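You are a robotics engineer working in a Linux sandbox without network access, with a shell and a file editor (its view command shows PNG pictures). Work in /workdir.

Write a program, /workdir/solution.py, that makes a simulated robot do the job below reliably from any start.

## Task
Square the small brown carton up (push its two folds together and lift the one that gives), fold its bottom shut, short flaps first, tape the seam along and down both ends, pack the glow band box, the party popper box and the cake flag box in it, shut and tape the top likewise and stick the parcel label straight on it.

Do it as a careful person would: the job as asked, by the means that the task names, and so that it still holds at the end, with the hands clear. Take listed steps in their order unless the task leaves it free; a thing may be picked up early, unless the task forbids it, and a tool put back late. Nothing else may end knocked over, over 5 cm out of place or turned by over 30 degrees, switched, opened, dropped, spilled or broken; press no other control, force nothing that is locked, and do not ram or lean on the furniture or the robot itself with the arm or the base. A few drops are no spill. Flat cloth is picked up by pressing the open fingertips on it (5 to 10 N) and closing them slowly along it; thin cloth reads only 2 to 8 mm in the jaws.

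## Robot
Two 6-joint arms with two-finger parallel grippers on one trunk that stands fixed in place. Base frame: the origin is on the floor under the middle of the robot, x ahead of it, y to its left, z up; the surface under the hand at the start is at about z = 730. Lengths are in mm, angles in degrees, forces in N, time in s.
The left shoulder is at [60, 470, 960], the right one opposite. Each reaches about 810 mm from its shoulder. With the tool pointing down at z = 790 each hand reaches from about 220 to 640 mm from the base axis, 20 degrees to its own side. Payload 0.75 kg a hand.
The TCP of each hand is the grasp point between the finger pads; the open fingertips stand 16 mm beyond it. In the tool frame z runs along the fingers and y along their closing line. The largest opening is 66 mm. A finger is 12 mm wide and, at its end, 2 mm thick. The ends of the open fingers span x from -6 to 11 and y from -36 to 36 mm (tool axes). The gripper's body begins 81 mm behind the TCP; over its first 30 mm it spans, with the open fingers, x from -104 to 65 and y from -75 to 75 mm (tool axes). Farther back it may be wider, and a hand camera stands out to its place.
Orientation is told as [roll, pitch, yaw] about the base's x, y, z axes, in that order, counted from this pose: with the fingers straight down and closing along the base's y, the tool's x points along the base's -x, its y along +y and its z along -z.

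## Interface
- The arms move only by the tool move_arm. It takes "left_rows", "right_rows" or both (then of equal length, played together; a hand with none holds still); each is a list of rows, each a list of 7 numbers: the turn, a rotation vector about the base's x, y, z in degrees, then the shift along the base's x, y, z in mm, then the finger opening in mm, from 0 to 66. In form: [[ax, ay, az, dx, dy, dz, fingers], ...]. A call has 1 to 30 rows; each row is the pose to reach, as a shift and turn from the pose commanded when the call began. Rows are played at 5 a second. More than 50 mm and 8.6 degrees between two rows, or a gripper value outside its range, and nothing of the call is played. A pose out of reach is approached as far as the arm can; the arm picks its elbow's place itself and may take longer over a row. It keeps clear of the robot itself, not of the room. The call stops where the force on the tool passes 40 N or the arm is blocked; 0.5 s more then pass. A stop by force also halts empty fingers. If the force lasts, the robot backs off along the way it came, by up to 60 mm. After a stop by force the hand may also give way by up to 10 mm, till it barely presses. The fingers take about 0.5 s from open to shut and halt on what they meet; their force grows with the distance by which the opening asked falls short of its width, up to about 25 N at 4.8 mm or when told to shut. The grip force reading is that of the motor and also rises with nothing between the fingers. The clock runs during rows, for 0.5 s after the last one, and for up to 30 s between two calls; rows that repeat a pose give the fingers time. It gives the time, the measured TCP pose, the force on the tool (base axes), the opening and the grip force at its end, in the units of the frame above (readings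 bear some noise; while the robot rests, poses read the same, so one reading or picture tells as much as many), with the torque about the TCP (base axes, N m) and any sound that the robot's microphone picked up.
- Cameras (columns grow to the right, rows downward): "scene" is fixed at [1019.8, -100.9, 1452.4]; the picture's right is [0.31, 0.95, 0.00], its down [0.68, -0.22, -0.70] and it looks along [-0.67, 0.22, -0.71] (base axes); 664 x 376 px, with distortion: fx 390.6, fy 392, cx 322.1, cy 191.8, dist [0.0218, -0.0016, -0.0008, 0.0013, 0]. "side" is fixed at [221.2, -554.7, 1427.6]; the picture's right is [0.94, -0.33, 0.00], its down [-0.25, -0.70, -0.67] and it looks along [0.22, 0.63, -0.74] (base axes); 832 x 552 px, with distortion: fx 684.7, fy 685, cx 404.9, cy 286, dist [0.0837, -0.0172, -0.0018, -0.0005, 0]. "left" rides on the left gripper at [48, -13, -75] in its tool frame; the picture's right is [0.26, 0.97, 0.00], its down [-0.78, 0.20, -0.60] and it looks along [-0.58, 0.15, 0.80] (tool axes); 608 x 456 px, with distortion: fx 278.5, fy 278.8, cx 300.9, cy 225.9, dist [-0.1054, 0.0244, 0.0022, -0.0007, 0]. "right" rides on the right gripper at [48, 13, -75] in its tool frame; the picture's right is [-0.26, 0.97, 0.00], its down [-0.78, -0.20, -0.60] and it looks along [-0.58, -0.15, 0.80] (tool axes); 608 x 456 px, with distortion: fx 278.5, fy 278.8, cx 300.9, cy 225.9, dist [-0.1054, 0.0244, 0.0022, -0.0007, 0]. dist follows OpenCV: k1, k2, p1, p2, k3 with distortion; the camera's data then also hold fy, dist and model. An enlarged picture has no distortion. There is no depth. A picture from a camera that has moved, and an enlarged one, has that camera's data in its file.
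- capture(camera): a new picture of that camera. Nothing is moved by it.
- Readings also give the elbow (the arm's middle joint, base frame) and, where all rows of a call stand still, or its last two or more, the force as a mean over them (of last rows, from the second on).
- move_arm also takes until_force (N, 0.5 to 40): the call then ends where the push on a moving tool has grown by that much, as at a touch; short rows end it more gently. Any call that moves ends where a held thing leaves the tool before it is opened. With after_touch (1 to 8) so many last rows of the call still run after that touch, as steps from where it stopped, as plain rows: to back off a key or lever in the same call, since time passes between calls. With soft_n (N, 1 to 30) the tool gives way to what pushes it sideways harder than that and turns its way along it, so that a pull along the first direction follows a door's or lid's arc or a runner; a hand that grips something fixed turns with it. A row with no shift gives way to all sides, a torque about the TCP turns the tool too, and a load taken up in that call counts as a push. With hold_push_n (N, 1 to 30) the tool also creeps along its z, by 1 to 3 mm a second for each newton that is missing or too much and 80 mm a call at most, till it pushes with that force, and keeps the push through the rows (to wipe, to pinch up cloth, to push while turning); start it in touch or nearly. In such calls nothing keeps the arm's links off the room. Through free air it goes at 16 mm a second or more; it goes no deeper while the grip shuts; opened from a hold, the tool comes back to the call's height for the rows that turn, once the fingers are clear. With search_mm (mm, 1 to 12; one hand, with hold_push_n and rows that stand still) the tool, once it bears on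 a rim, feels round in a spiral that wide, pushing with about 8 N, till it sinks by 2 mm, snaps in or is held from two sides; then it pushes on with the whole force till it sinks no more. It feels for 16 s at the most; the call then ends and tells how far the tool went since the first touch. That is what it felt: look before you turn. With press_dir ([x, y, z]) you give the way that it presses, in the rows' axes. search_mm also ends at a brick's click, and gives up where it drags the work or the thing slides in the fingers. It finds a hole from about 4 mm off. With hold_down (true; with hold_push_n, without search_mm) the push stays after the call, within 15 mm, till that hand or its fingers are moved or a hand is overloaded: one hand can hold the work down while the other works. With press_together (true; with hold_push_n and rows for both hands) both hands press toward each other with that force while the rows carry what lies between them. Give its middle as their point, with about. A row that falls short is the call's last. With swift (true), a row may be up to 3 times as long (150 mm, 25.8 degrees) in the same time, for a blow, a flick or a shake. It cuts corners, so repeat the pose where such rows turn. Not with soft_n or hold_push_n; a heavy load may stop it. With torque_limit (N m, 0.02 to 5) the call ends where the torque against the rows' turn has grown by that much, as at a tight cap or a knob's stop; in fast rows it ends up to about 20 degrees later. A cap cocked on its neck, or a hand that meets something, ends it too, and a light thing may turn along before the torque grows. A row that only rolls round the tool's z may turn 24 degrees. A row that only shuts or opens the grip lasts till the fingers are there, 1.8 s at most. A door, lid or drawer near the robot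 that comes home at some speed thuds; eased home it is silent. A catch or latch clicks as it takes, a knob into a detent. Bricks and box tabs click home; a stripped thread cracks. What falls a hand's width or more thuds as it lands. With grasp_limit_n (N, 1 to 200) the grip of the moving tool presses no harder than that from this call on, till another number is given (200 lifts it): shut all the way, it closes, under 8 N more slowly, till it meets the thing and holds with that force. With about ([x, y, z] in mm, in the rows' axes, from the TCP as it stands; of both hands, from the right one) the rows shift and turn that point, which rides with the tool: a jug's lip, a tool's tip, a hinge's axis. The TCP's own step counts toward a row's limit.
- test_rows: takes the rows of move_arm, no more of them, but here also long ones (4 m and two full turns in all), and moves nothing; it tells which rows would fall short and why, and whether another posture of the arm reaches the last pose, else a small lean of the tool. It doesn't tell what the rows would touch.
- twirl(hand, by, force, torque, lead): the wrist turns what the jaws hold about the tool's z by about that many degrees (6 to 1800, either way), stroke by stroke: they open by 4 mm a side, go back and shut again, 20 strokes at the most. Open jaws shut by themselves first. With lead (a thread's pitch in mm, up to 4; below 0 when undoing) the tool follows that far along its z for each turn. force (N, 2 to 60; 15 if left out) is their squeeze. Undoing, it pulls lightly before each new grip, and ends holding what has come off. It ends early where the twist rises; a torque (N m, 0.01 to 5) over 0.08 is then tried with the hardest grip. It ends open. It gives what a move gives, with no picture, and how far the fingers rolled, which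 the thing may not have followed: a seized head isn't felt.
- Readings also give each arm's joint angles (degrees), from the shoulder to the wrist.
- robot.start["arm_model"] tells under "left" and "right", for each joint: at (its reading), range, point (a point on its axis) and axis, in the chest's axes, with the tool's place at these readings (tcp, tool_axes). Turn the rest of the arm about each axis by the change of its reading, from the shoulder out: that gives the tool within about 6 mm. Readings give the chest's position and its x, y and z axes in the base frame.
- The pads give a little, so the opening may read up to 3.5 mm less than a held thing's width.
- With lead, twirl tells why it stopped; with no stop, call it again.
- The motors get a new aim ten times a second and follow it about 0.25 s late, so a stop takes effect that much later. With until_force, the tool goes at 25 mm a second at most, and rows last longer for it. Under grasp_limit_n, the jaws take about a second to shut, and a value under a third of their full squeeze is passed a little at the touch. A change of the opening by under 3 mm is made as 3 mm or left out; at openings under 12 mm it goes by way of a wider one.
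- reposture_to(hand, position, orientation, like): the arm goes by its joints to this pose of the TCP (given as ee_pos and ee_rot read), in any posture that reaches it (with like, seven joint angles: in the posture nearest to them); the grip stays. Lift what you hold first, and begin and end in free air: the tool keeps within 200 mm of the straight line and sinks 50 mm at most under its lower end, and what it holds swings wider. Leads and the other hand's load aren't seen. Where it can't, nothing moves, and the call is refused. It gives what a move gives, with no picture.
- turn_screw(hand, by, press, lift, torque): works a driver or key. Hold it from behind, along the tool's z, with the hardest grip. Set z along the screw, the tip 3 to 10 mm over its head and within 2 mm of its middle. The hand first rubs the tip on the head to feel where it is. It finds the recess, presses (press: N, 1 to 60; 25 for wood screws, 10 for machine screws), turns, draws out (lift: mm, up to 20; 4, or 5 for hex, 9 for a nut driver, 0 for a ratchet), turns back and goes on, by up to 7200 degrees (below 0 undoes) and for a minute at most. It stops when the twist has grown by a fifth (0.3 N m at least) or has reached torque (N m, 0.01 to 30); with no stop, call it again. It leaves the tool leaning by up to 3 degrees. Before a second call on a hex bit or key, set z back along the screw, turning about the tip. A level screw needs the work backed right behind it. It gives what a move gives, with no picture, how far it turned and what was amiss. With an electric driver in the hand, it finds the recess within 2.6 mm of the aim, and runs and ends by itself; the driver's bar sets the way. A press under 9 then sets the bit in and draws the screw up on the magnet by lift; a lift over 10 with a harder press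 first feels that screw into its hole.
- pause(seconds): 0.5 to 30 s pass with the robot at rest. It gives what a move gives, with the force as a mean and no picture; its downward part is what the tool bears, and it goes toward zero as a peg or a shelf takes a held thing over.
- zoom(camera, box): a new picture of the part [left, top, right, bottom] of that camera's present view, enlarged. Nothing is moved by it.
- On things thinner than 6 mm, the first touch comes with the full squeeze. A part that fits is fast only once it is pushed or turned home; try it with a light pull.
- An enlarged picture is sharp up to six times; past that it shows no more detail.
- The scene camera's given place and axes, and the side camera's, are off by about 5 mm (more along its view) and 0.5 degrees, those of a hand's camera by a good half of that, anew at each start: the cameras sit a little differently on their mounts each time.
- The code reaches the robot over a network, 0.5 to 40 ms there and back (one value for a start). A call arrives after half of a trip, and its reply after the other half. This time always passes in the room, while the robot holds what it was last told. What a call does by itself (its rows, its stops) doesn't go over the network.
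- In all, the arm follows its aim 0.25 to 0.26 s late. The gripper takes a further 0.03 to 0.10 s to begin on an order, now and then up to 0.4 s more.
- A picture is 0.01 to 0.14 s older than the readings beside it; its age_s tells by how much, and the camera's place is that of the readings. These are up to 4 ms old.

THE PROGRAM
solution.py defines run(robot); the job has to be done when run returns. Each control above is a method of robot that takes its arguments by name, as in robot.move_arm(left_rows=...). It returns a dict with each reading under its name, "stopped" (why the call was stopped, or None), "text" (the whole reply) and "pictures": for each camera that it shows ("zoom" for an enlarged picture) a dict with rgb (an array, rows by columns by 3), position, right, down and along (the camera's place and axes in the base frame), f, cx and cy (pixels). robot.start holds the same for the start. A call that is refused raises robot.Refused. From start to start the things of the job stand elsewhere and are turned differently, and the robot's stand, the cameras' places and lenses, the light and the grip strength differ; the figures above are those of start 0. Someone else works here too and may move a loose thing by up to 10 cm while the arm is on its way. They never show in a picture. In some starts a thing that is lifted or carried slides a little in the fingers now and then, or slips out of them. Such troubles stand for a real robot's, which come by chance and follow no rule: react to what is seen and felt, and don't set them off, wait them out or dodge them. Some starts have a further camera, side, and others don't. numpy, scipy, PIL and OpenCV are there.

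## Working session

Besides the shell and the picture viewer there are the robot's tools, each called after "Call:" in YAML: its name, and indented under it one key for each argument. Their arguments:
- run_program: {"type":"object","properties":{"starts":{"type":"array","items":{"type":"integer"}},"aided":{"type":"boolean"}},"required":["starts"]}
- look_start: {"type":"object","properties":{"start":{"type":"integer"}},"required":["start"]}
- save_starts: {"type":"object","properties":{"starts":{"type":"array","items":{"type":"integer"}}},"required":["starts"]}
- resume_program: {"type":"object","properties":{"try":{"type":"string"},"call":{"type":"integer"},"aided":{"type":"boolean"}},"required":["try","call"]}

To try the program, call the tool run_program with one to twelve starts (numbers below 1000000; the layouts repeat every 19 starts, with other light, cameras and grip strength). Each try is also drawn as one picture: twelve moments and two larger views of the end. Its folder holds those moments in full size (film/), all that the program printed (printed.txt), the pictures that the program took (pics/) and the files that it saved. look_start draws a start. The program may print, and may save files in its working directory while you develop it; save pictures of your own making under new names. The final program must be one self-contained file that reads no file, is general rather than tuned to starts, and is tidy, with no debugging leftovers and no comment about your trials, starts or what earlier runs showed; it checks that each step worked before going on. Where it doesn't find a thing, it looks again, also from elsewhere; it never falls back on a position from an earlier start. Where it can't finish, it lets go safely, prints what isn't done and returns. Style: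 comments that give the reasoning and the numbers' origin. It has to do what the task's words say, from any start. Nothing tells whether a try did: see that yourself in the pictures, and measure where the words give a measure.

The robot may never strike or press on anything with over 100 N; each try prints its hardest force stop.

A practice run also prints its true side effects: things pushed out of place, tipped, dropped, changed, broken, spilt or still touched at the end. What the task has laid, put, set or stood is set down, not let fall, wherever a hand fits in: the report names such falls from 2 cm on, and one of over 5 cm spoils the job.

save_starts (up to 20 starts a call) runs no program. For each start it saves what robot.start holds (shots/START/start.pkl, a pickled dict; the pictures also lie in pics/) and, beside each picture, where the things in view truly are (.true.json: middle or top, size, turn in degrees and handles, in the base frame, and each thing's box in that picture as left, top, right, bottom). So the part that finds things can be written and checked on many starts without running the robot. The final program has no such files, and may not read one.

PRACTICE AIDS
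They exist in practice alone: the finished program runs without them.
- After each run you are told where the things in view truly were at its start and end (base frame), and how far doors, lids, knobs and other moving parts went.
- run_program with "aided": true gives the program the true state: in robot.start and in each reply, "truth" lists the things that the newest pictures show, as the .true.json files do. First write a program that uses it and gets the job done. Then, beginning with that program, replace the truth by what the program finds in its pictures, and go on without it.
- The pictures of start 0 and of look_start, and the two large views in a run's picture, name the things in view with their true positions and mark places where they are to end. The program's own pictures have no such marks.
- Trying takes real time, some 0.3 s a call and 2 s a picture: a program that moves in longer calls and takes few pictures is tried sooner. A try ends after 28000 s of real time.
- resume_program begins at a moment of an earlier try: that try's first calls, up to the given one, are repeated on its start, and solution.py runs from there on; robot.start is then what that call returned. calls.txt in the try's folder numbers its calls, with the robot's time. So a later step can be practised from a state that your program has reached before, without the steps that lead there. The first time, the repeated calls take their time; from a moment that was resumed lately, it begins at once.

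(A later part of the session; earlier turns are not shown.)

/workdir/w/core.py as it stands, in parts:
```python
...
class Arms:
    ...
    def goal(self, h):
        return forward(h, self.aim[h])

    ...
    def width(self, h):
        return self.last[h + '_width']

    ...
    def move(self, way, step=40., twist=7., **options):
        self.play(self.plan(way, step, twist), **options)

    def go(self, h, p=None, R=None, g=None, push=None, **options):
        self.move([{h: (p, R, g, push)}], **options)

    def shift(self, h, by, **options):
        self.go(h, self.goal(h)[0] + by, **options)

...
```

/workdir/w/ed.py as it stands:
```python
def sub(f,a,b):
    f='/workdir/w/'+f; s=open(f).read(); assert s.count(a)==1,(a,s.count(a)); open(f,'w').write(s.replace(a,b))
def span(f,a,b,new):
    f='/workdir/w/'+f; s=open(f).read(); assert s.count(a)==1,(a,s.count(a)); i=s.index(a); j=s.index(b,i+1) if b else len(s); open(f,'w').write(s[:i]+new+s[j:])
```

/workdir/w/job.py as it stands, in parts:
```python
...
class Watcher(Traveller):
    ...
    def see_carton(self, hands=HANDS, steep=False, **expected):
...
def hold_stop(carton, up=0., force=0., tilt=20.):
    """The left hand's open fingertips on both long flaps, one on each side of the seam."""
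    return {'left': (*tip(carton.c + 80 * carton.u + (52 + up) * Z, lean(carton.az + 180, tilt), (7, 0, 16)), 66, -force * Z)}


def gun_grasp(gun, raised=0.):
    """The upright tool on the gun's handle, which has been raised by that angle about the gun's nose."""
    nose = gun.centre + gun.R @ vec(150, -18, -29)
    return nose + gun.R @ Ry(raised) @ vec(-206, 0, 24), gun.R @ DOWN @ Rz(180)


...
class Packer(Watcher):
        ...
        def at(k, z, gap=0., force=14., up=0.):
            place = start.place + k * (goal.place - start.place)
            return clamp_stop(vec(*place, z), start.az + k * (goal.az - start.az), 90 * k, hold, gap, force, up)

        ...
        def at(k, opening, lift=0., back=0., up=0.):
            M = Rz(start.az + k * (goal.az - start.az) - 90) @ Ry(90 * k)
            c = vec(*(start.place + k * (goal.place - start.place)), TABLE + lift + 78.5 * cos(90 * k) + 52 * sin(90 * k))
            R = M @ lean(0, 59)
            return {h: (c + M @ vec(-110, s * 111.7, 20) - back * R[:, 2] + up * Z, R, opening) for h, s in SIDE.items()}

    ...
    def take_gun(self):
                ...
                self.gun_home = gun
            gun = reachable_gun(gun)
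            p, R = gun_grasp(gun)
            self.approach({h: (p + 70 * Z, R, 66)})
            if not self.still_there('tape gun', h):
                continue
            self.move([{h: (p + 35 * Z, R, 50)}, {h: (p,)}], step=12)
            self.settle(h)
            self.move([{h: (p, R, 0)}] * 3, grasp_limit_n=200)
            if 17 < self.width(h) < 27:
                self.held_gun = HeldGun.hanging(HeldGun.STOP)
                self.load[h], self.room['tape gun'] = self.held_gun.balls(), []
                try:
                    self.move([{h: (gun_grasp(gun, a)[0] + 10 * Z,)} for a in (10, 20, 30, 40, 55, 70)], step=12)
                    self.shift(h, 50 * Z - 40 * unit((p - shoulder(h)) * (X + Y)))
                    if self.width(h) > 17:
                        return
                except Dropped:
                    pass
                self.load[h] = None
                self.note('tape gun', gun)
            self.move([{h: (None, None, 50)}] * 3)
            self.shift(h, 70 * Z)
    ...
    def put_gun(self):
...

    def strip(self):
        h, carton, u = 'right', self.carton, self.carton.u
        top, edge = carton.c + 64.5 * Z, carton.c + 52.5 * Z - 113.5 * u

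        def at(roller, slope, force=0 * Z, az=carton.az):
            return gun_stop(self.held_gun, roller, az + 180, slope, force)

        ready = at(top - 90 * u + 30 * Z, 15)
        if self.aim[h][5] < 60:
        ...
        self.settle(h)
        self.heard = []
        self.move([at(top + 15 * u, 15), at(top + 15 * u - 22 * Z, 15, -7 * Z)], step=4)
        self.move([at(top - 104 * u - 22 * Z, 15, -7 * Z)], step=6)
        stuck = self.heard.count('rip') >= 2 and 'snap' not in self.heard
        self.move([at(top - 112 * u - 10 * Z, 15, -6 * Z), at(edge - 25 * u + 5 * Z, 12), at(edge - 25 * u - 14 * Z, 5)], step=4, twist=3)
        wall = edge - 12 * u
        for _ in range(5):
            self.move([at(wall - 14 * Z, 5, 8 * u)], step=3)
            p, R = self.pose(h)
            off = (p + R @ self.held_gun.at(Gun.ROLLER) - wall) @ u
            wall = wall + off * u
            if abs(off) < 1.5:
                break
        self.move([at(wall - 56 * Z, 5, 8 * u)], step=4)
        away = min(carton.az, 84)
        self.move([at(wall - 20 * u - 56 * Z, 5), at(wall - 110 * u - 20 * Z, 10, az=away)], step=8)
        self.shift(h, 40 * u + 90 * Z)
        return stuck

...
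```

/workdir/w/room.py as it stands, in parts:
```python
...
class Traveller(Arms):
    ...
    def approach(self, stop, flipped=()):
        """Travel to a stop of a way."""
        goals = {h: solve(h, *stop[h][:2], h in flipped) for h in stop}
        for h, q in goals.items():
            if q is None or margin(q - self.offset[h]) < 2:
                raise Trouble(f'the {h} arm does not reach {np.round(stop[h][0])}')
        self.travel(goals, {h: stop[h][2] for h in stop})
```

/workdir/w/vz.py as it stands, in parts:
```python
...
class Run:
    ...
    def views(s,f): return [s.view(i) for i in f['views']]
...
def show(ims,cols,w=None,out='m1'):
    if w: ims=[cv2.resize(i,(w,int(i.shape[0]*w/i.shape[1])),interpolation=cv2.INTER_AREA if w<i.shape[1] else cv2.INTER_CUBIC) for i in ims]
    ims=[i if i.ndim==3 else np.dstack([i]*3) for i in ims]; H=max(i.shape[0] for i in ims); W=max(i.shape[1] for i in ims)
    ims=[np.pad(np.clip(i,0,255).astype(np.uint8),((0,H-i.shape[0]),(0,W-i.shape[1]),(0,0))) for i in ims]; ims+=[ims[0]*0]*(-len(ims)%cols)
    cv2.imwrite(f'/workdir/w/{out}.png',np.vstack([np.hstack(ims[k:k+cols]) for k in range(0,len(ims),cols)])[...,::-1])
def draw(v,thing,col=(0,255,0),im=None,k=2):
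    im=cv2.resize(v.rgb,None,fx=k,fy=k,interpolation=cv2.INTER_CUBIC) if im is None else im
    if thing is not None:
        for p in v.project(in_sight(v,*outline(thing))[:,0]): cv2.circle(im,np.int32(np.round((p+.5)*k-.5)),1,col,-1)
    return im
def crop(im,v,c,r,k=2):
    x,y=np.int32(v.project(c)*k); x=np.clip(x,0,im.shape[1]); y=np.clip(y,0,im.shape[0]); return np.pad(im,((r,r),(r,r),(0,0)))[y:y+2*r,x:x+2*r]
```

```bash
cd /workdir; for s in 26 22; do echo $s; grep -E 'strip:' runs/080_start$s/trace.txt | grep -vE 'strip:16(41|43|61) ' | cut -c1-130; done | awk '{$2=substr($2,9);print}' | head -90
```

```text
26 
#156 46 r p=[320,-185,987] e=[-0.9,-0.2,-0.6] F=[1,-1,6] w=23.6
#157 47 r p=[307,-303,988] e=[-1,-0.7,-0.5] F=[9,0,-3] w=23.4
#158 49 r p=[302,-349,948] e=[-0.7,0.7,0.9] F=[3,0,-1] w=22.1
#159 52 r p=[303,-333,949] e=[-0.4,3.4,1.9] F=[-0,-2,-2] w=22.1
#160 52 r p=[303,-328,950] e=[-1,3.8,2.6] F=[-5,-1,-2] w=22.1
#161 52 r p=[305,-323,949] e=[-0.1,3.4,1.7] F=[-7,-2,0] w=22.1
#162 52 r p=[306,-320,949] e=[0.8,2.6,1.7] F=[-6,-2,-0] w=22.1
#163 52 r p=[306,-319,948] e=[0.4,-0.6,0.9] F=[-6,-8,-1] w=22.1
#164 58 r p=[306,-318,907] e=[0.6,0.7,1.5] F=[-7,-6,1] w=22.3
#165 60 r p=[294,-421,961] e=[0.2,1.5,0.9] F=[-1,1,-11] w=22.3
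#174 46 r p=[320,-184,987] e=[-0.6,-0.1,-0.8] F=[-1,-1,6] w=23.4 rip
#175 47 r p=[307,-302,988] e=[-0.7,0.7,0.3] F=[9,2,-3] w=23.4 rip rip rip
#176 49 r p=[303,-349,949] e=[0.6,0.3,1.5] F=[0,1,0] w=22.1
#177 52 r p=[306,-333,949] e=[1.9,2.9,1.1] F=[2,-2,-2] w=22.1
#178 52 r p=[305,-327,950] e=[1,4.7,2.3] F=[-6,-1,-2] w=22.1
#179 52 r p=[306,-324,950] e=[1.3,1.8,2.4] F=[-8,-4,-0] w=22.1
#180 52 r p=[306,-323,949] e=[1,-0.6,1.3] F=[-10,-8,-1] w=22.1
#181 58 r p=[307,-321,908] e=[1.8,1.6,2.3] F=[-8,-5,1] w=22.6
#182 60 r p=[294,-427,962] e=[0.4,-0.4,1.6] F=[-0,2,-11] w=22.6 snap
#252 46 r p=[325,-182,989] e=[-0,1.7,1.4] F=[2,-2,6] w=22.9 rip
#253 47 r p=[311,-300,990] e=[0.4,1.9,1.7] F=[9,2,-2] w=22.9 rip rip rip rip
#254 49 r p=[307,-348,948] e=[1.4,1.1,1] F=[-1,0,-0] w=21.9
#255 52 r p=[309,-331,949] e=[2.4,5.1,2] F=[5,-1,-4] w=21.9
#256 52 r p=[309,-326,949] e=[1.6,3.1,1.2] F=[1,-4,-6] w=21.9
#257 52 r p=[309,-324,948] e=[0.7,1.3,1] F=[-3,-7,-4] w=22.2
#258 52 r p=[309,-323,948] e=[0.7,1.3,0.7] F=[-5,-8,-4] w=22.3
#259 52 r p=[310,-320,949] e=[1.3,1.8,1.4] F=[-6,-8,-3] w=22.8
#260 58 r p=[310,-319,906] e=[1.4,1.1,0.8] F=[-8,-10,2] w=23.1
#261 60 r p=[299,-423,961] e=[2.7,1.2,1.3] F=[-0,0,-11] w=23.1 snap
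#445 46 r p=[324,-171,912] e=[-1,-0.7,0.5] F=[-3,-1,7] w=23.7 rip
#446 47 r p=[306,-287,912] e=[0.5,0.6,0.4] F=[8,2,-5] w=23.6 rip rip rip rip
#447 49 r p=[298,-334,873] e=[0.8,-0.7,0.4] F=[-7,1,1] w=21.8
#448 52 r p=[302,-319,875] e=[2.8,1.5,2] F=[-7,-5,2] w=21.8 rip
#449 52 r p=[302,-318,874] e=[2.5,-0.4,1.3] F=[-8,-8,2] w=21.9
#450 58 r p=[302,-316,833] e=[1.7,0.5,1.9] F=[-6,-7,3] w=22.2 rip snap rip
#451 60 r p=[283,-419,884] e=[0.2,1,-0.6] F=[-1,2,-11] w=22.2 snap
#521 46 r p=[322,-177,912] e=[0.6,0.2,-0.5] F=[0,-1,6] w=23.6 rip
#522 47 r p=[306,-294,913] e=[1.4,0.9,0.1] F=[9,1,-4] w=23.7 rip rip rip
#523 49 r p=[300,-341,872] e=[2.2,0.2,-0.6] F=[-6,2,2] w=22.1
#524 52 r p=[304,-326,872] e=[3.8,3.2,-0.5] F=[-4,-2,1] w=22.1
#525 52 r p=[304,-321,873] e=[3.4,3.3,-0.4] F=[-6,-3,1] w=22.1 rip
#526 52 r p=[304,-319,873] e=[3.1,-0.1,-0.3] F=[-7,-9,2] w=22.3 rip
#527 58 r p=[305,-318,832] e=[3.8,0.1,1.3] F=[-6,-8,3] w=22.5 rip snap rip
#528 60 r p=[290,-423,885] e=[3.1,-1.1,-0.4] F=[2,1,-10] w=22.6 snap
22 
#160 46 r p=[331,-184,988] e=[-0.6,0,1] F=[2,-1,7] w=23.0
#161 47 r p=[316,-302,989] e=[0.9,0.2,1.2] F=[9,2,-3] w=23.0
#162 49 r p=[309,-348,948] e=[0.3,0.1,0.9] F=[0,1,0] w=21.8
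#163 52 r p=[312,-332,948] e=[1.3,3.5,1] F=[-5,-1,-1] w=21.8
#164 52 r p=[313,-328,949] e=[1.7,3.1,1.3] F=[-5,-0,-1] w=21.8
#165 52 r p=[313,-327,948] e=[1.5,-0.6,0.9] F=[-6,-7,1] w=21.8
#166 58 r p=[313,-326,906] e=[0.9,0.1,1.2] F=[-7,-8,2] w=21.8
#167 60 r p=[298,-430,960] e=[0.6,0.3,0.1] F=[-1,0,-11] w=21.8
#176 46 r p=[330,-184,989] e=[-1.4,-0.1,1.2] F=[3,-0,6] w=23.2
#177 47 r p=[314,-300,989] e=[-0.9,1.4,1.4] F=[9,1,-3] w=23.2
#178 49 r p=[309,-348,948] e=[-0.2,-0,1.1] F=[2,-1,0] w=21.8
#179 52 r p=[311,-332,949] e=[0.8,3.6,1.4] F=[-6,-0,-0] w=21.8
#180 52 r p=[312,-327,949] e=[1,3.4,1.3] F=[-7,-1,-0] w=21.8
#181 52 r p=[312,-327,948] e=[0.3,-0.4,0.9] F=[-8,-8,0] w=21.8
#182 58 r p=[314,-326,907] e=[1.7,0.1,2.1] F=[-7,-9,2] w=21.8
#183 60 r p=[297,-428,959] e=[-0.8,1.4,-0.7] F=[-1,2,-11] w=21.8
#191 46 r p=[334,-188,989] e=[0.9,0.8,0.7] F=[1,-1,7] w=23.0
#192 47 r p=[319,-305,989] e=[1.5,1.2,0.2] F=[8,2,-1] w=23.0
#193 49 r p=[312,-354,948] e=[0.9,-0.4,0.1] F=[-0,1,-0] w=21.8
#194 52 r p=[314,-336,949] e=[1.7,4.1,0.9] F=[-8,1,-0] w=21.8
#195 52 r p=[317,-332,948] e=[3.2,3.5,0.6] F=[-8,-1,-0] w=21.8
#196 52 r p=[317,-327,948] e=[3,2.5,0.6] F=[-6,-3,0] w=21.8
#197 52 r p=[317,-326,947] e=[2.7,-0.4,-0.2] F=[-5,-10,-0] w=21.8
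#198 58 r p=[316,-325,907] e=[1.8,0.4,1.2] F=[-7,-7,2] w=21.8
#199 60 r p=[302,-428,960] e=[2,0.4,-0.4] F=[0,1,-11] w=21.8
#268 46 r p=[325,-180,989] e=[-0.5,-0.2,2.4] F=[1,-0,6] w=23.0 rip
#269 47 r p=[312,-298,988] e=[0.3,0.4,2] F=[8,2,-3] w=23.0 rip rip rip rip
#270 49 r p=[306,-344,949] e=[-0.3,0.9,1.9] F=[1,0,-1] w=21.8
#271 52 r p=[308,-330,949] e=[0.3,2.1,1.8] F=[-6,-5,-1] w=21.8
#272 52 r p=[309,-329,949] e=[1.1,0.1,1.8] F=[-8,-6,1] w=21.8
#273 58 r p=[310,-328,907] e=[2.2,0.2,1.9] F=[-7,-8,2] w=21.8
#274 60 r p=[297,-432,960] e=[1,0.7,0.9] F=[-1,1,-11] w=21.8 snap
```

```bash
cd /workdir; cat > w/t10.py <<'E'
exec(open('/workdir/w/vz.py').read())
ims=[]
for r in sys.argv[1:]:
    R=Run(r)
    for f in R.fits:
        if f['kind']=='fit_carton' and f['step'] in(7,17) :
            for v in R.views(f)[:2]: ims.append(crop(draw(v,None,k=3),v,f['true'].c+20*Z,320,3)[60:560])
show(ims,2)
E
timeout 100 python3 w/t10.py 080_start26 080_start22; ls runs/080_start26; tail -30 runs/080_start26/log.txt | cut -c1-150
```

```text
calls.txt
film
film.png
keys.pkl
log.txt
pics
printed.txt
solution.py
state.pkl
trace.txt
#404 carton v85 [360.2,1.5] az 79.1 sh 90 [87,-8,87,68] r0.51 | true [363.9,-0.4] az 79.0 sh 92 [87,-8,89,69] 
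#422 carton v87 [360,5.1] az 80.4 sh 90 [90,88,90,88] r0.60 | true [364.1,1.9] az 80.0 sh 92 [90,90,90,90] 
== 15 taping the top at call 422, 1030s
#425 tape gun v88 [411,-344.1,768] yaw -2.3 r0.77 | true None 
#427 stays tape gun False True
#441 held_gun v91 [50.1,-16.5,46.7] hang 47.6 r0.58 | true [48.9,-16.5,38] hang 49.2 
#467 carton v93 [360.9,2.8] az 80.5 sh 90 [90,88,90,90] r0.50 | true [364.1,1] az 80.0 sh 93 [90,90,90,90] 
== 16 turning it round at call 467, 1199s
#471   moved glow band box [410.0, -8.0, 755.0] [389.0, 29.0, 755.0] 132.0
#471   moved party popper box [350.0, 59.0, 758.0] [300.0, 22.0, 758.0] -44.0
#471   moved cake flag box [337.0, -50.0, 753.0] [380.0, -54.0, 753.0] -44.0
#476 carton v95 [351.9,2.2] az 133.6 sh 90 [90,90,90,87] r0.45 | true [354.8,0.8] az 133.0 sh 93 [90,90,90,90] 
#481   moved glow band box [389.0, 30.0, 755.0] [324.0, 36.0, 756.0] -139.0
#481   moved party popper box [300.0, 23.0, 758.0] [329.0, -53.0, 758.0] 44.0
#481   moved cake flag box [380.0, -53.0, 753.0] [408.0, 24.0, 754.0] 44.0
#486 carton v97 [349.9,1.5] az 223.5 sh 90 [90,75,90,75] r0.48 | true [353.2,-0.3] az 222.0 sh 93 [90,90,90,90] 
#491   moved glow band box [324.0, 36.0, 755.0] [309.0, 8.0, 755.0] -99.0
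#491   moved party popper box [329.0, -54.0, 758.0] [371.0, -57.0, 758.0] 84.0
#491   moved cake flag box [407.0, 25.0, 753.0] [380.0, 53.0, 753.0] 85.0
#496 carton v99 [349.9,1.8] az 261.9 sh 90 [90,88,90,90] r0.49 | true [353.6,-0.7] az 262.0 sh 93 [90,90,90,90] 
== 17 taping the rest of the top at call 496, 1269s
#501 tape gun v100 [407.2,-339.5,768] yaw 1.0 r0.78 | true None 
#503 stays tape gun False True
#517 held_gun v103 [49.2,-16.5,51.5] hang 48.7 r0.50 | true [48.7,-16.5,38.7] hang 49.7 
#544 carton v105 [349.9,2.2] az 82.5 sh 90 [90,70,90,70] r0.46 | true [353.6,0.3] az 82.0 sh 93 [90,90,90,90] 
== 18 sticking the label on at call 544, 1454s
#547 label feeder v106 [494.5,333.7,776.5] yaw -0.2 r0.69 | true [501,335,776.5] yaw 0.0 
#557   moved parcel label [477.0, 335.0, 822.0] [432.0, 338.0, 910.0] -90.0
#581 carton v112 [351.2,3.4] az 82.0 sh 90 [90,94,90,95] r0.48 | true [355.6,1.3] az 82.0 sh 93 [90,90,90,90] 
== done at call 581, 1534s
```

View /workdir/w/m1.png

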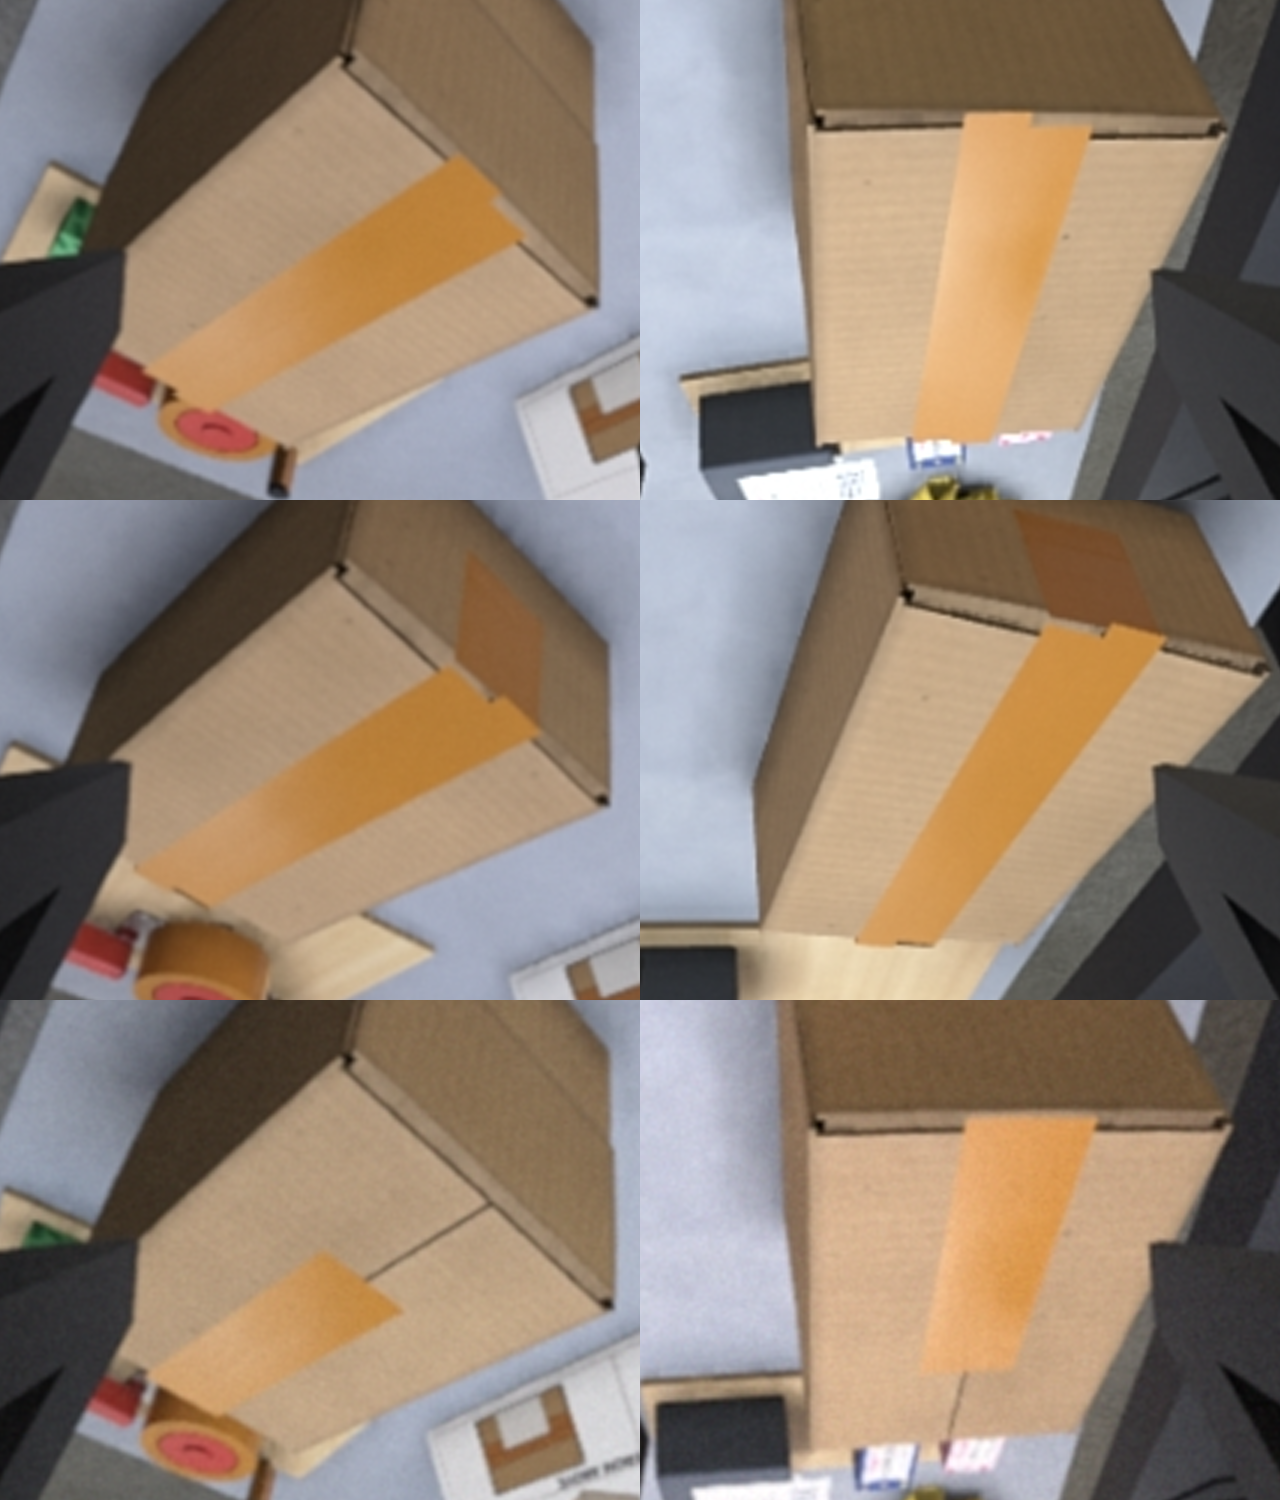

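```bash
cd /workdir/w; cat mk2.sh
python3 - <<'E'
from ed import sub, span
sub('job.py',"""            self.move([{h: (p, R, 0)}] * 3, grasp_limit_n=200)
            if 17 < self.width(h) < 27:""","""            self.move([{h: (p, R, 0)}] * 5, grasp_limit_n=14)
            if 17 < self.width(h) < 29:""")
sub('job.py',"""                    self.move([{h: (gun_grasp(gun, a)[0] + 10 * Z,)} for a in (10, 20, 30, 40, 55, 70)], step=12)
""","""                    self.move([{h: (gun_grasp(gun, a)[0] + 10 * Z,)} for a in (10, 20, 30, 40, 55)], step=12)
                    self.move([{h: ()}] * 3 + [{h: (gun_grasp(gun, 70)[0] + 10 * Z,)}], step=12, grasp_limit_n=200)
""")
sub('job.py',"def strip(self):","def strip(self, force=8, back=0):")
sub('job.py',"""            self.move([at(wall - 14 * Z, 5, 8 * u)], step=3)""","""            self.move([{**at(wall - 14 * Z, 5, force * u), 'left': (None, None, None, -20 * Z - back * u)}], step=3)""")
sub('job.py',"""        self.move([at(wall - 56 * Z, 5, 8 * u)], step=4)""","""        for down in (28, 42, 56):
            self.move([at(wall - down * Z, 5, force * u)], step=4)""")
sub('job.py',"""        self.move([at(wall - 20 * u - 56 * Z, 5), at(""","""        self.move([{**at(wall - 20 * u - 56 * Z, 5), 'left': (None, None, None, -20 * Z)}, at(""")
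E
cat > x1.py <<'E'
UNTIL=8
def tape_half(self):
    self.approach(hold_stop(self.carton, 40))
    self.move([hold_stop(self.carton, 12), hold_stop(self.carton, 0, 5), hold_stop(self.carton, 0, 20)], step=6)
    self.take_gun()
    for f,b in((8,4),(11,6),(14,8)): self.strip(f,b)
    self.put_gun()
    self.go('left', self.goal('left')[0] + 3 * Z, push=0 * Z, step=6)
    self.shift('left', 60 * Z)
    self.see_carton()
Packer.tape_half=tape_half
E
./mk2.sh "$(cat x1.py)"
```

```text
#!/bin/sh
# w/mk2.sh 'python line' : dev build
cd /workdir; cat w/core.py w/room.py w/eye.py $(ls w/find.py 2>/dev/null) w/job.py w/dev2.py > solution.py; echo "$1" >> solution.py; python3 -c "import ast;ast.parse(open('solution.py').read())"
```

Call:
resume_program:
  try: "080_start26"
  call: 227
  aided: true

```text
start 26: the program ran to its end; ended at 640 s after 84 calls; force stops 0; side effects: none; picture: runs/081_start26/film.png
truly, at the start (base frame, mm): small brown carton middle [380.0, 105.0, 732.0], turned -90.0 degrees; glow band box middle [350.0, -225.0, 757.0], turned 0.0 degrees; small brown carton inside top [335.0, 105.0, 808.0], turned -90.0 degrees; party popper box middle [360.0, 335.0, 760.0], turned -90.0 degrees; cake flag box middle [275.0, 335.0, 755.0], turned -90.0 degrees; parcel label middle [475.0, 335.0, 814.0], turned -90.0 degrees; order board middle [400.0, 335.0, 734.0], turned -90.0 degrees; label feeder middle [501.0, 335.0, 776.0], turned -90.0 degrees; small brown carton back bottom flap middle [291.0, -45.0, 741.0], turned to 0.0 degrees (shut 90.0, open 0.0); small brown carton back wall middle [380.0, -45.0, 741.0], turned to 178.0 degrees (shut 90.0, open 0.0); small brown carton right bottom flap middle [295.0,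 -80.0, 734.0], turned to -0.0 degrees (shut 90.0, open 0.0); small brown carton left wall middle [380.0, 140.0, 738.0], turned to 2.0 degrees (shut 90.0, open 0.0); small brown carton left bottom flap middle [295.0, 140.0, 738.0], turned to 0.0 degrees (shut 90.0, open 0.0); small brown carton front bottom flap middle [291.0, 105.0, 732.0], turned to 0.0 degrees (shut 90.0, open 0.0); yellow birthday t-shirt middle [350.0, 619.0, 758.0], its own corners (two of the hem, then the upper outer ends) [[287.0, 637.0, 732.0], [316.0, 550.0, 732.0], [346.0, 523.0, 731.0], [306.0, 701.0, 731.0]], the middle of its top edge [450.0, 598.0, 732.0], 20% lying open; small brown carton left top flap middle [465.0, 140.0, 738.0], turned to 0.0 degrees (shut 90.0, open 0.0)
truly, at the end (base frame, mm): small brown carton middle [432.0, -12.0, 856.0], turned 84.0 degrees; glow band box middle [350.0, -225.0, 757.0], turned 0.0 degrees; small brown carton inside top [356.0, -4.0, 901.0], turned 84.0 degrees; party popper box middle [360.0, 335.0, 760.0], turned -90.0 degrees; cake flag box middle [275.0, 335.0, 755.0], turned -90.0 degrees; parcel label middle [475.0, 335.0, 814.0], turned -90.0 degrees; small brown carton left bottom flap middle [349.0, -74.0, 903.0], turned to 90.0 degrees (shut 90.0, open 0.0); small brown carton right bottom flap middle [362.0, 73.0, 903.0], turned to 90.0 degrees (shut 90.0, open 0.0); small brown carton left wall middle [344.0, -112.0, 856.0], turned to 87.6 degrees (shut 90.0, open 0.0); small brown carton right wall middle [368.0, 110.0, 856.0], turned to 87.6 degrees (shut 90.0, open 0.0); small brown carton back bottom flap middle [318.0, 6.0, 907.0], turned to 90.3 degrees (shut 90.0, open 0.0); small brown carton front bottom flap middle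 [394.0, -8.0, 907.0], turned to 90.3 degrees (shut 90.0, open 0.0); small brown carton back wall middle [280.0, 10.0, 856.0], turned to 92.4 degrees (shut 90.0, open 0.0); red tape gun middle [414.0, -346.0, 768.0], turned 0.0 degrees; small brown carton left top flap middle [344.0, -112.0, 772.0], turned to -0.0 degrees (shut 90.0, open 0.0); small brown carton right top flap middle [368.0, 110.0, 772.0], turned to -0.0 degrees (shut 90.0, open 0.0)
truly, parts that move: small brown carton back bottom flap turns from 90 (shut) to 0 (open) degrees: 0 at the start, 0 to 90.3 on the way, 90.3 at the end; small brown carton back wall turns from 90 (shut) to 0 (open) degrees: 178 at the start, 45 to 178 on the way, 92.4 at the end; small brown carton right bottom flap turns from 90 (shut) to 0 (open) degrees: -0 at the start, -0 to 121.6 on the way, 90 at the end; small brown carton left wall turns from 90 (shut) to 0 (open) degrees: 2 at the start, 2 to 135 on the way, 87.6 at the end; small brown carton left bottom flap turns from 90 (shut) to 0 (open) degrees: 0 at the start, 0 to 127.9 on the way, 90 at the end; small brown carton front bottom flap turns from 90 (shut) to 0 (open) degrees: 0 at the start, 0 to 90.3 on the way, 90.3 at the end; small brown carton left top flap turns from 90 (shut) to 0 (open) degrees: 0 at the start, 0 to 0 on the way, -0 at the end; small brown carton front top flap turns from 90 (shut) to 0 (open) degrees: 0 at the start, -8.9 to 1.6 on the way, -1 at the end
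```

```bash
cd /workdir; cat runs/081_start26/log.txt; grep -E 'strip:' runs/081_start26/trace.txt | cut -c1-190 | awk '{$2=substr($2,9);print}'; timeout 100 python3 w/t10.py 081_start26
```

```text
resumed /workdir/runs/080_start26/keys.pkl 7 0.1
== 7 taping the rest of the bottom at call 227, 0s
#232 tape gun v1 [408.2,-340.2,768] yaw 0.8 r0.78 | true [412,-346,768] yaw 0.0 
#234 stays tape gun False True
#247 held_gun v4 [48.7,-16.5,44.1] hang 52.1 r0.65 | true [48.1,-16.5,41.3] hang 52.1 
#263 held_gun v6 [48.5,-16.5,36] hang 50.9 r0.36 | true [51.8,-16.5,40.4] hang 48.8 
#279 held_gun v8 [40.3,-16.5,27.6] hang 48.9 r0.40 | true [51.8,-16.5,38.8] hang 47.6 
#311 carton v10 [352.2,1.3] az 84.7 sh 86 [90,86,90,91] r0.51 | true [356.1,-0.9] az 84.0 sh 88 [90,90,90,90] 
== done at call 311, 254s
#245 59 r p=[308,-275,1034] e=[-0.5,-0.9,-1.8] F=[1,0,-11] w=21.8
#248 61 r p=[318,-174,1024] e=[-1.1,-2.3,-3.1] F=[-8,-4,-3] w=21.8
#251 64 r p=[319,-170,985] e=[-0.3,1.5,0.1] F=[2,-0,6] w=23.6 rip
#252 65 r p=[306,-288,986] e=[0.7,1.4,1.4] F=[9,2,-2] w=23.4 rip rip rip
#253 67 r p=[300,-335,948] e=[1,0.6,1.2] F=[-1,2,0] w=21.8 rip
#254 70 l p=[359,82,926] e=[-1.1,2,0.8] F=[-5,11,14] w=66.0 r p=[302,-322,947] e=[1.3,0.6,0.3] F=[-8,-6,-1] w=22.1 rip
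#255 77 r p=[303,-321,934] e=[1.7,0.8,1.8] F=[-6,-7,1] w=22.3
#256 77 r p=[303,-321,920] e=[1.6,0.9,1.9] F=[-8,-7,2] w=22.3 rip
#257 77 r p=[304,-320,906] e=[2.8,1.9,1.6] F=[-8,-7,2] w=22.6
#258 79 l p=[359,82,926] e=[-0.6,2,0.7] F=[4,-5,22] w=66.0 r p=[291,-425,959] e=[2.3,0.9,1.1] F=[1,-0,-10] w=22.6 snap
#259 80 r p=[294,-387,1047] e=[0.4,-1,-1.3] F=[-0,-1,-11] w=22.6
#261 59 r p=[307,-277,1036] e=[0.2,-1.7,-1.1] F=[-1,0,-10] w=22.6
#264 61 r p=[316,-167,1023] e=[-0.3,-1.8,-2.1] F=[-8,-5,-4] w=22.6
#267 64 r p=[314,-166,986] e=[-2,-0.8,2.8] F=[2,-0,8] w=23.4 rip
#268 65 r p=[302,-282,985] e=[-0.4,0.7,1.9] F=[10,3,-2] w=23.4 rip rip rip
#269 67 r p=[296,-330,947] e=[-0.3,-0.5,1] F=[-0,1,-1] w=21.8 rip
#270 70 l p=[359,82,926] e=[-0.8,2.1,0.9] F=[1,7,15] w=66.0 r p=[298,-316,947] e=[-0.5,0.5,0.7] F=[-6,-8,-2] w=22.9 rip
#271 77 r p=[299,-314,934] e=[0.3,0.9,2.5] F=[-8,-10,2] w=23.2 rip
#272 77 r p=[298,-314,921] e=[-0.7,1,3.2] F=[-8,-9,2] w=23.2
#273 77 r p=[298,-314,907] e=[-0.5,1.2,3] F=[-8,-9,2] w=23.2
#274 79 l p=[359,82,926] e=[-1.1,2.2,0.8] F=[5,-6,24] w=66.0 r p=[286,-418,958] e=[-0.3,0.9,1.4] F=[-1,0,-10] w=23.2 snap
#275 80 r p=[289,-380,1049] e=[-1.4,-0.6,1.9] F=[0,0,-11] w=23.2
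#277 59 r p=[303,-270,1034] e=[-0.5,-0.7,-0.9] F=[0,1,-9] w=23.2
#280 61 r p=[319,-156,1022] e=[-1.4,-1.9,0.3] F=[-9,-4,-2] w=22.9
#283 64 r p=[319,-154,982] e=[-0.5,0.3,1.8] F=[2,-0,8] w=23.8 rip
#284 65 r p=[306,-272,980] e=[-0,0.3,-0.4] F=[10,2,-2] w=24.0 rip rip rip rip
#285 67 r p=[301,-321,948] e=[0.5,-2.7,2.8] F=[-4,-6,4] w=22.2 rip
#286 70 l p=[360,80,926] e=[-0.1,0.3,0.9] F=[1,6,14] w=65.8 r p=[306,-298,949] e=[4.1,7,3.9] F=[-7,-2,2] w=22.3
#287 70 l p=[360,80,926] e=[-0.1,0.2,0.9] F=[-1,8,14] w=66.0 r p=[306,-289,949] e=[3,6.7,4.2] F=[-6,-1,2] w=22.3
#288 70 l p=[360,80,926] e=[-0.1,0.1,0.9] F=[-0,9,15] w=66.0 r p=[307,-280,949] e=[2.9,6.4,4.6] F=[-7,-2,3] w=22.3
#289 70 l p=[360,80,926] e=[-0.1,0,0.9] F=[-1,8,14] w=66.0 r p=[308,-271,950] e=[3,6.4,4.8] F=[-6,-3,2] w=22.3
#290 70 l p=[360,80,926] e=[-0.2,0,0.9] F=[-0,9,15] w=66.0 r p=[310,-262,950] e=[3,6.2,5.3] F=[-8,-2,2] w=22.3
#291 77 r p=[311,-253,938] e=[3.9,7.3,7.5] F=[-8,-2,6] w=22.9 rip
#292 77 r p=[311,-253,925] e=[3.8,7.4,8.6] F=[-8,-2,6] w=23.8
#293 77 r p=[311,-252,914] e=[3.4,7.6,11.5] F=[-8,-4,10] w=24.9
#294 79 l p=[358,81,926] e=[-1.5,0.7,0.9] F=[6,-7,23] w=65.5 r p=[296,-364,955] e=[0.8,0.3,0] F=[0,2,-10] w=22.9 snap
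#295 80 r p=[299,-326,1045] e=[-1.4,-1.1,0.1] F=[-0,-1,-10] w=22.9Traceback (most recent call last):
  File "/workdir/w/t10.py", line 7, in <module>
    for v in R.views(f)[:2]: ims.append(crop(draw(v,None,k=3),v,f['true'].c+20*Z,320,3)[60:560])
             ~~~~~~~^^^
  File "<string>", line 19, in views
  File "<string>", line 14, in view
AssertionError
```

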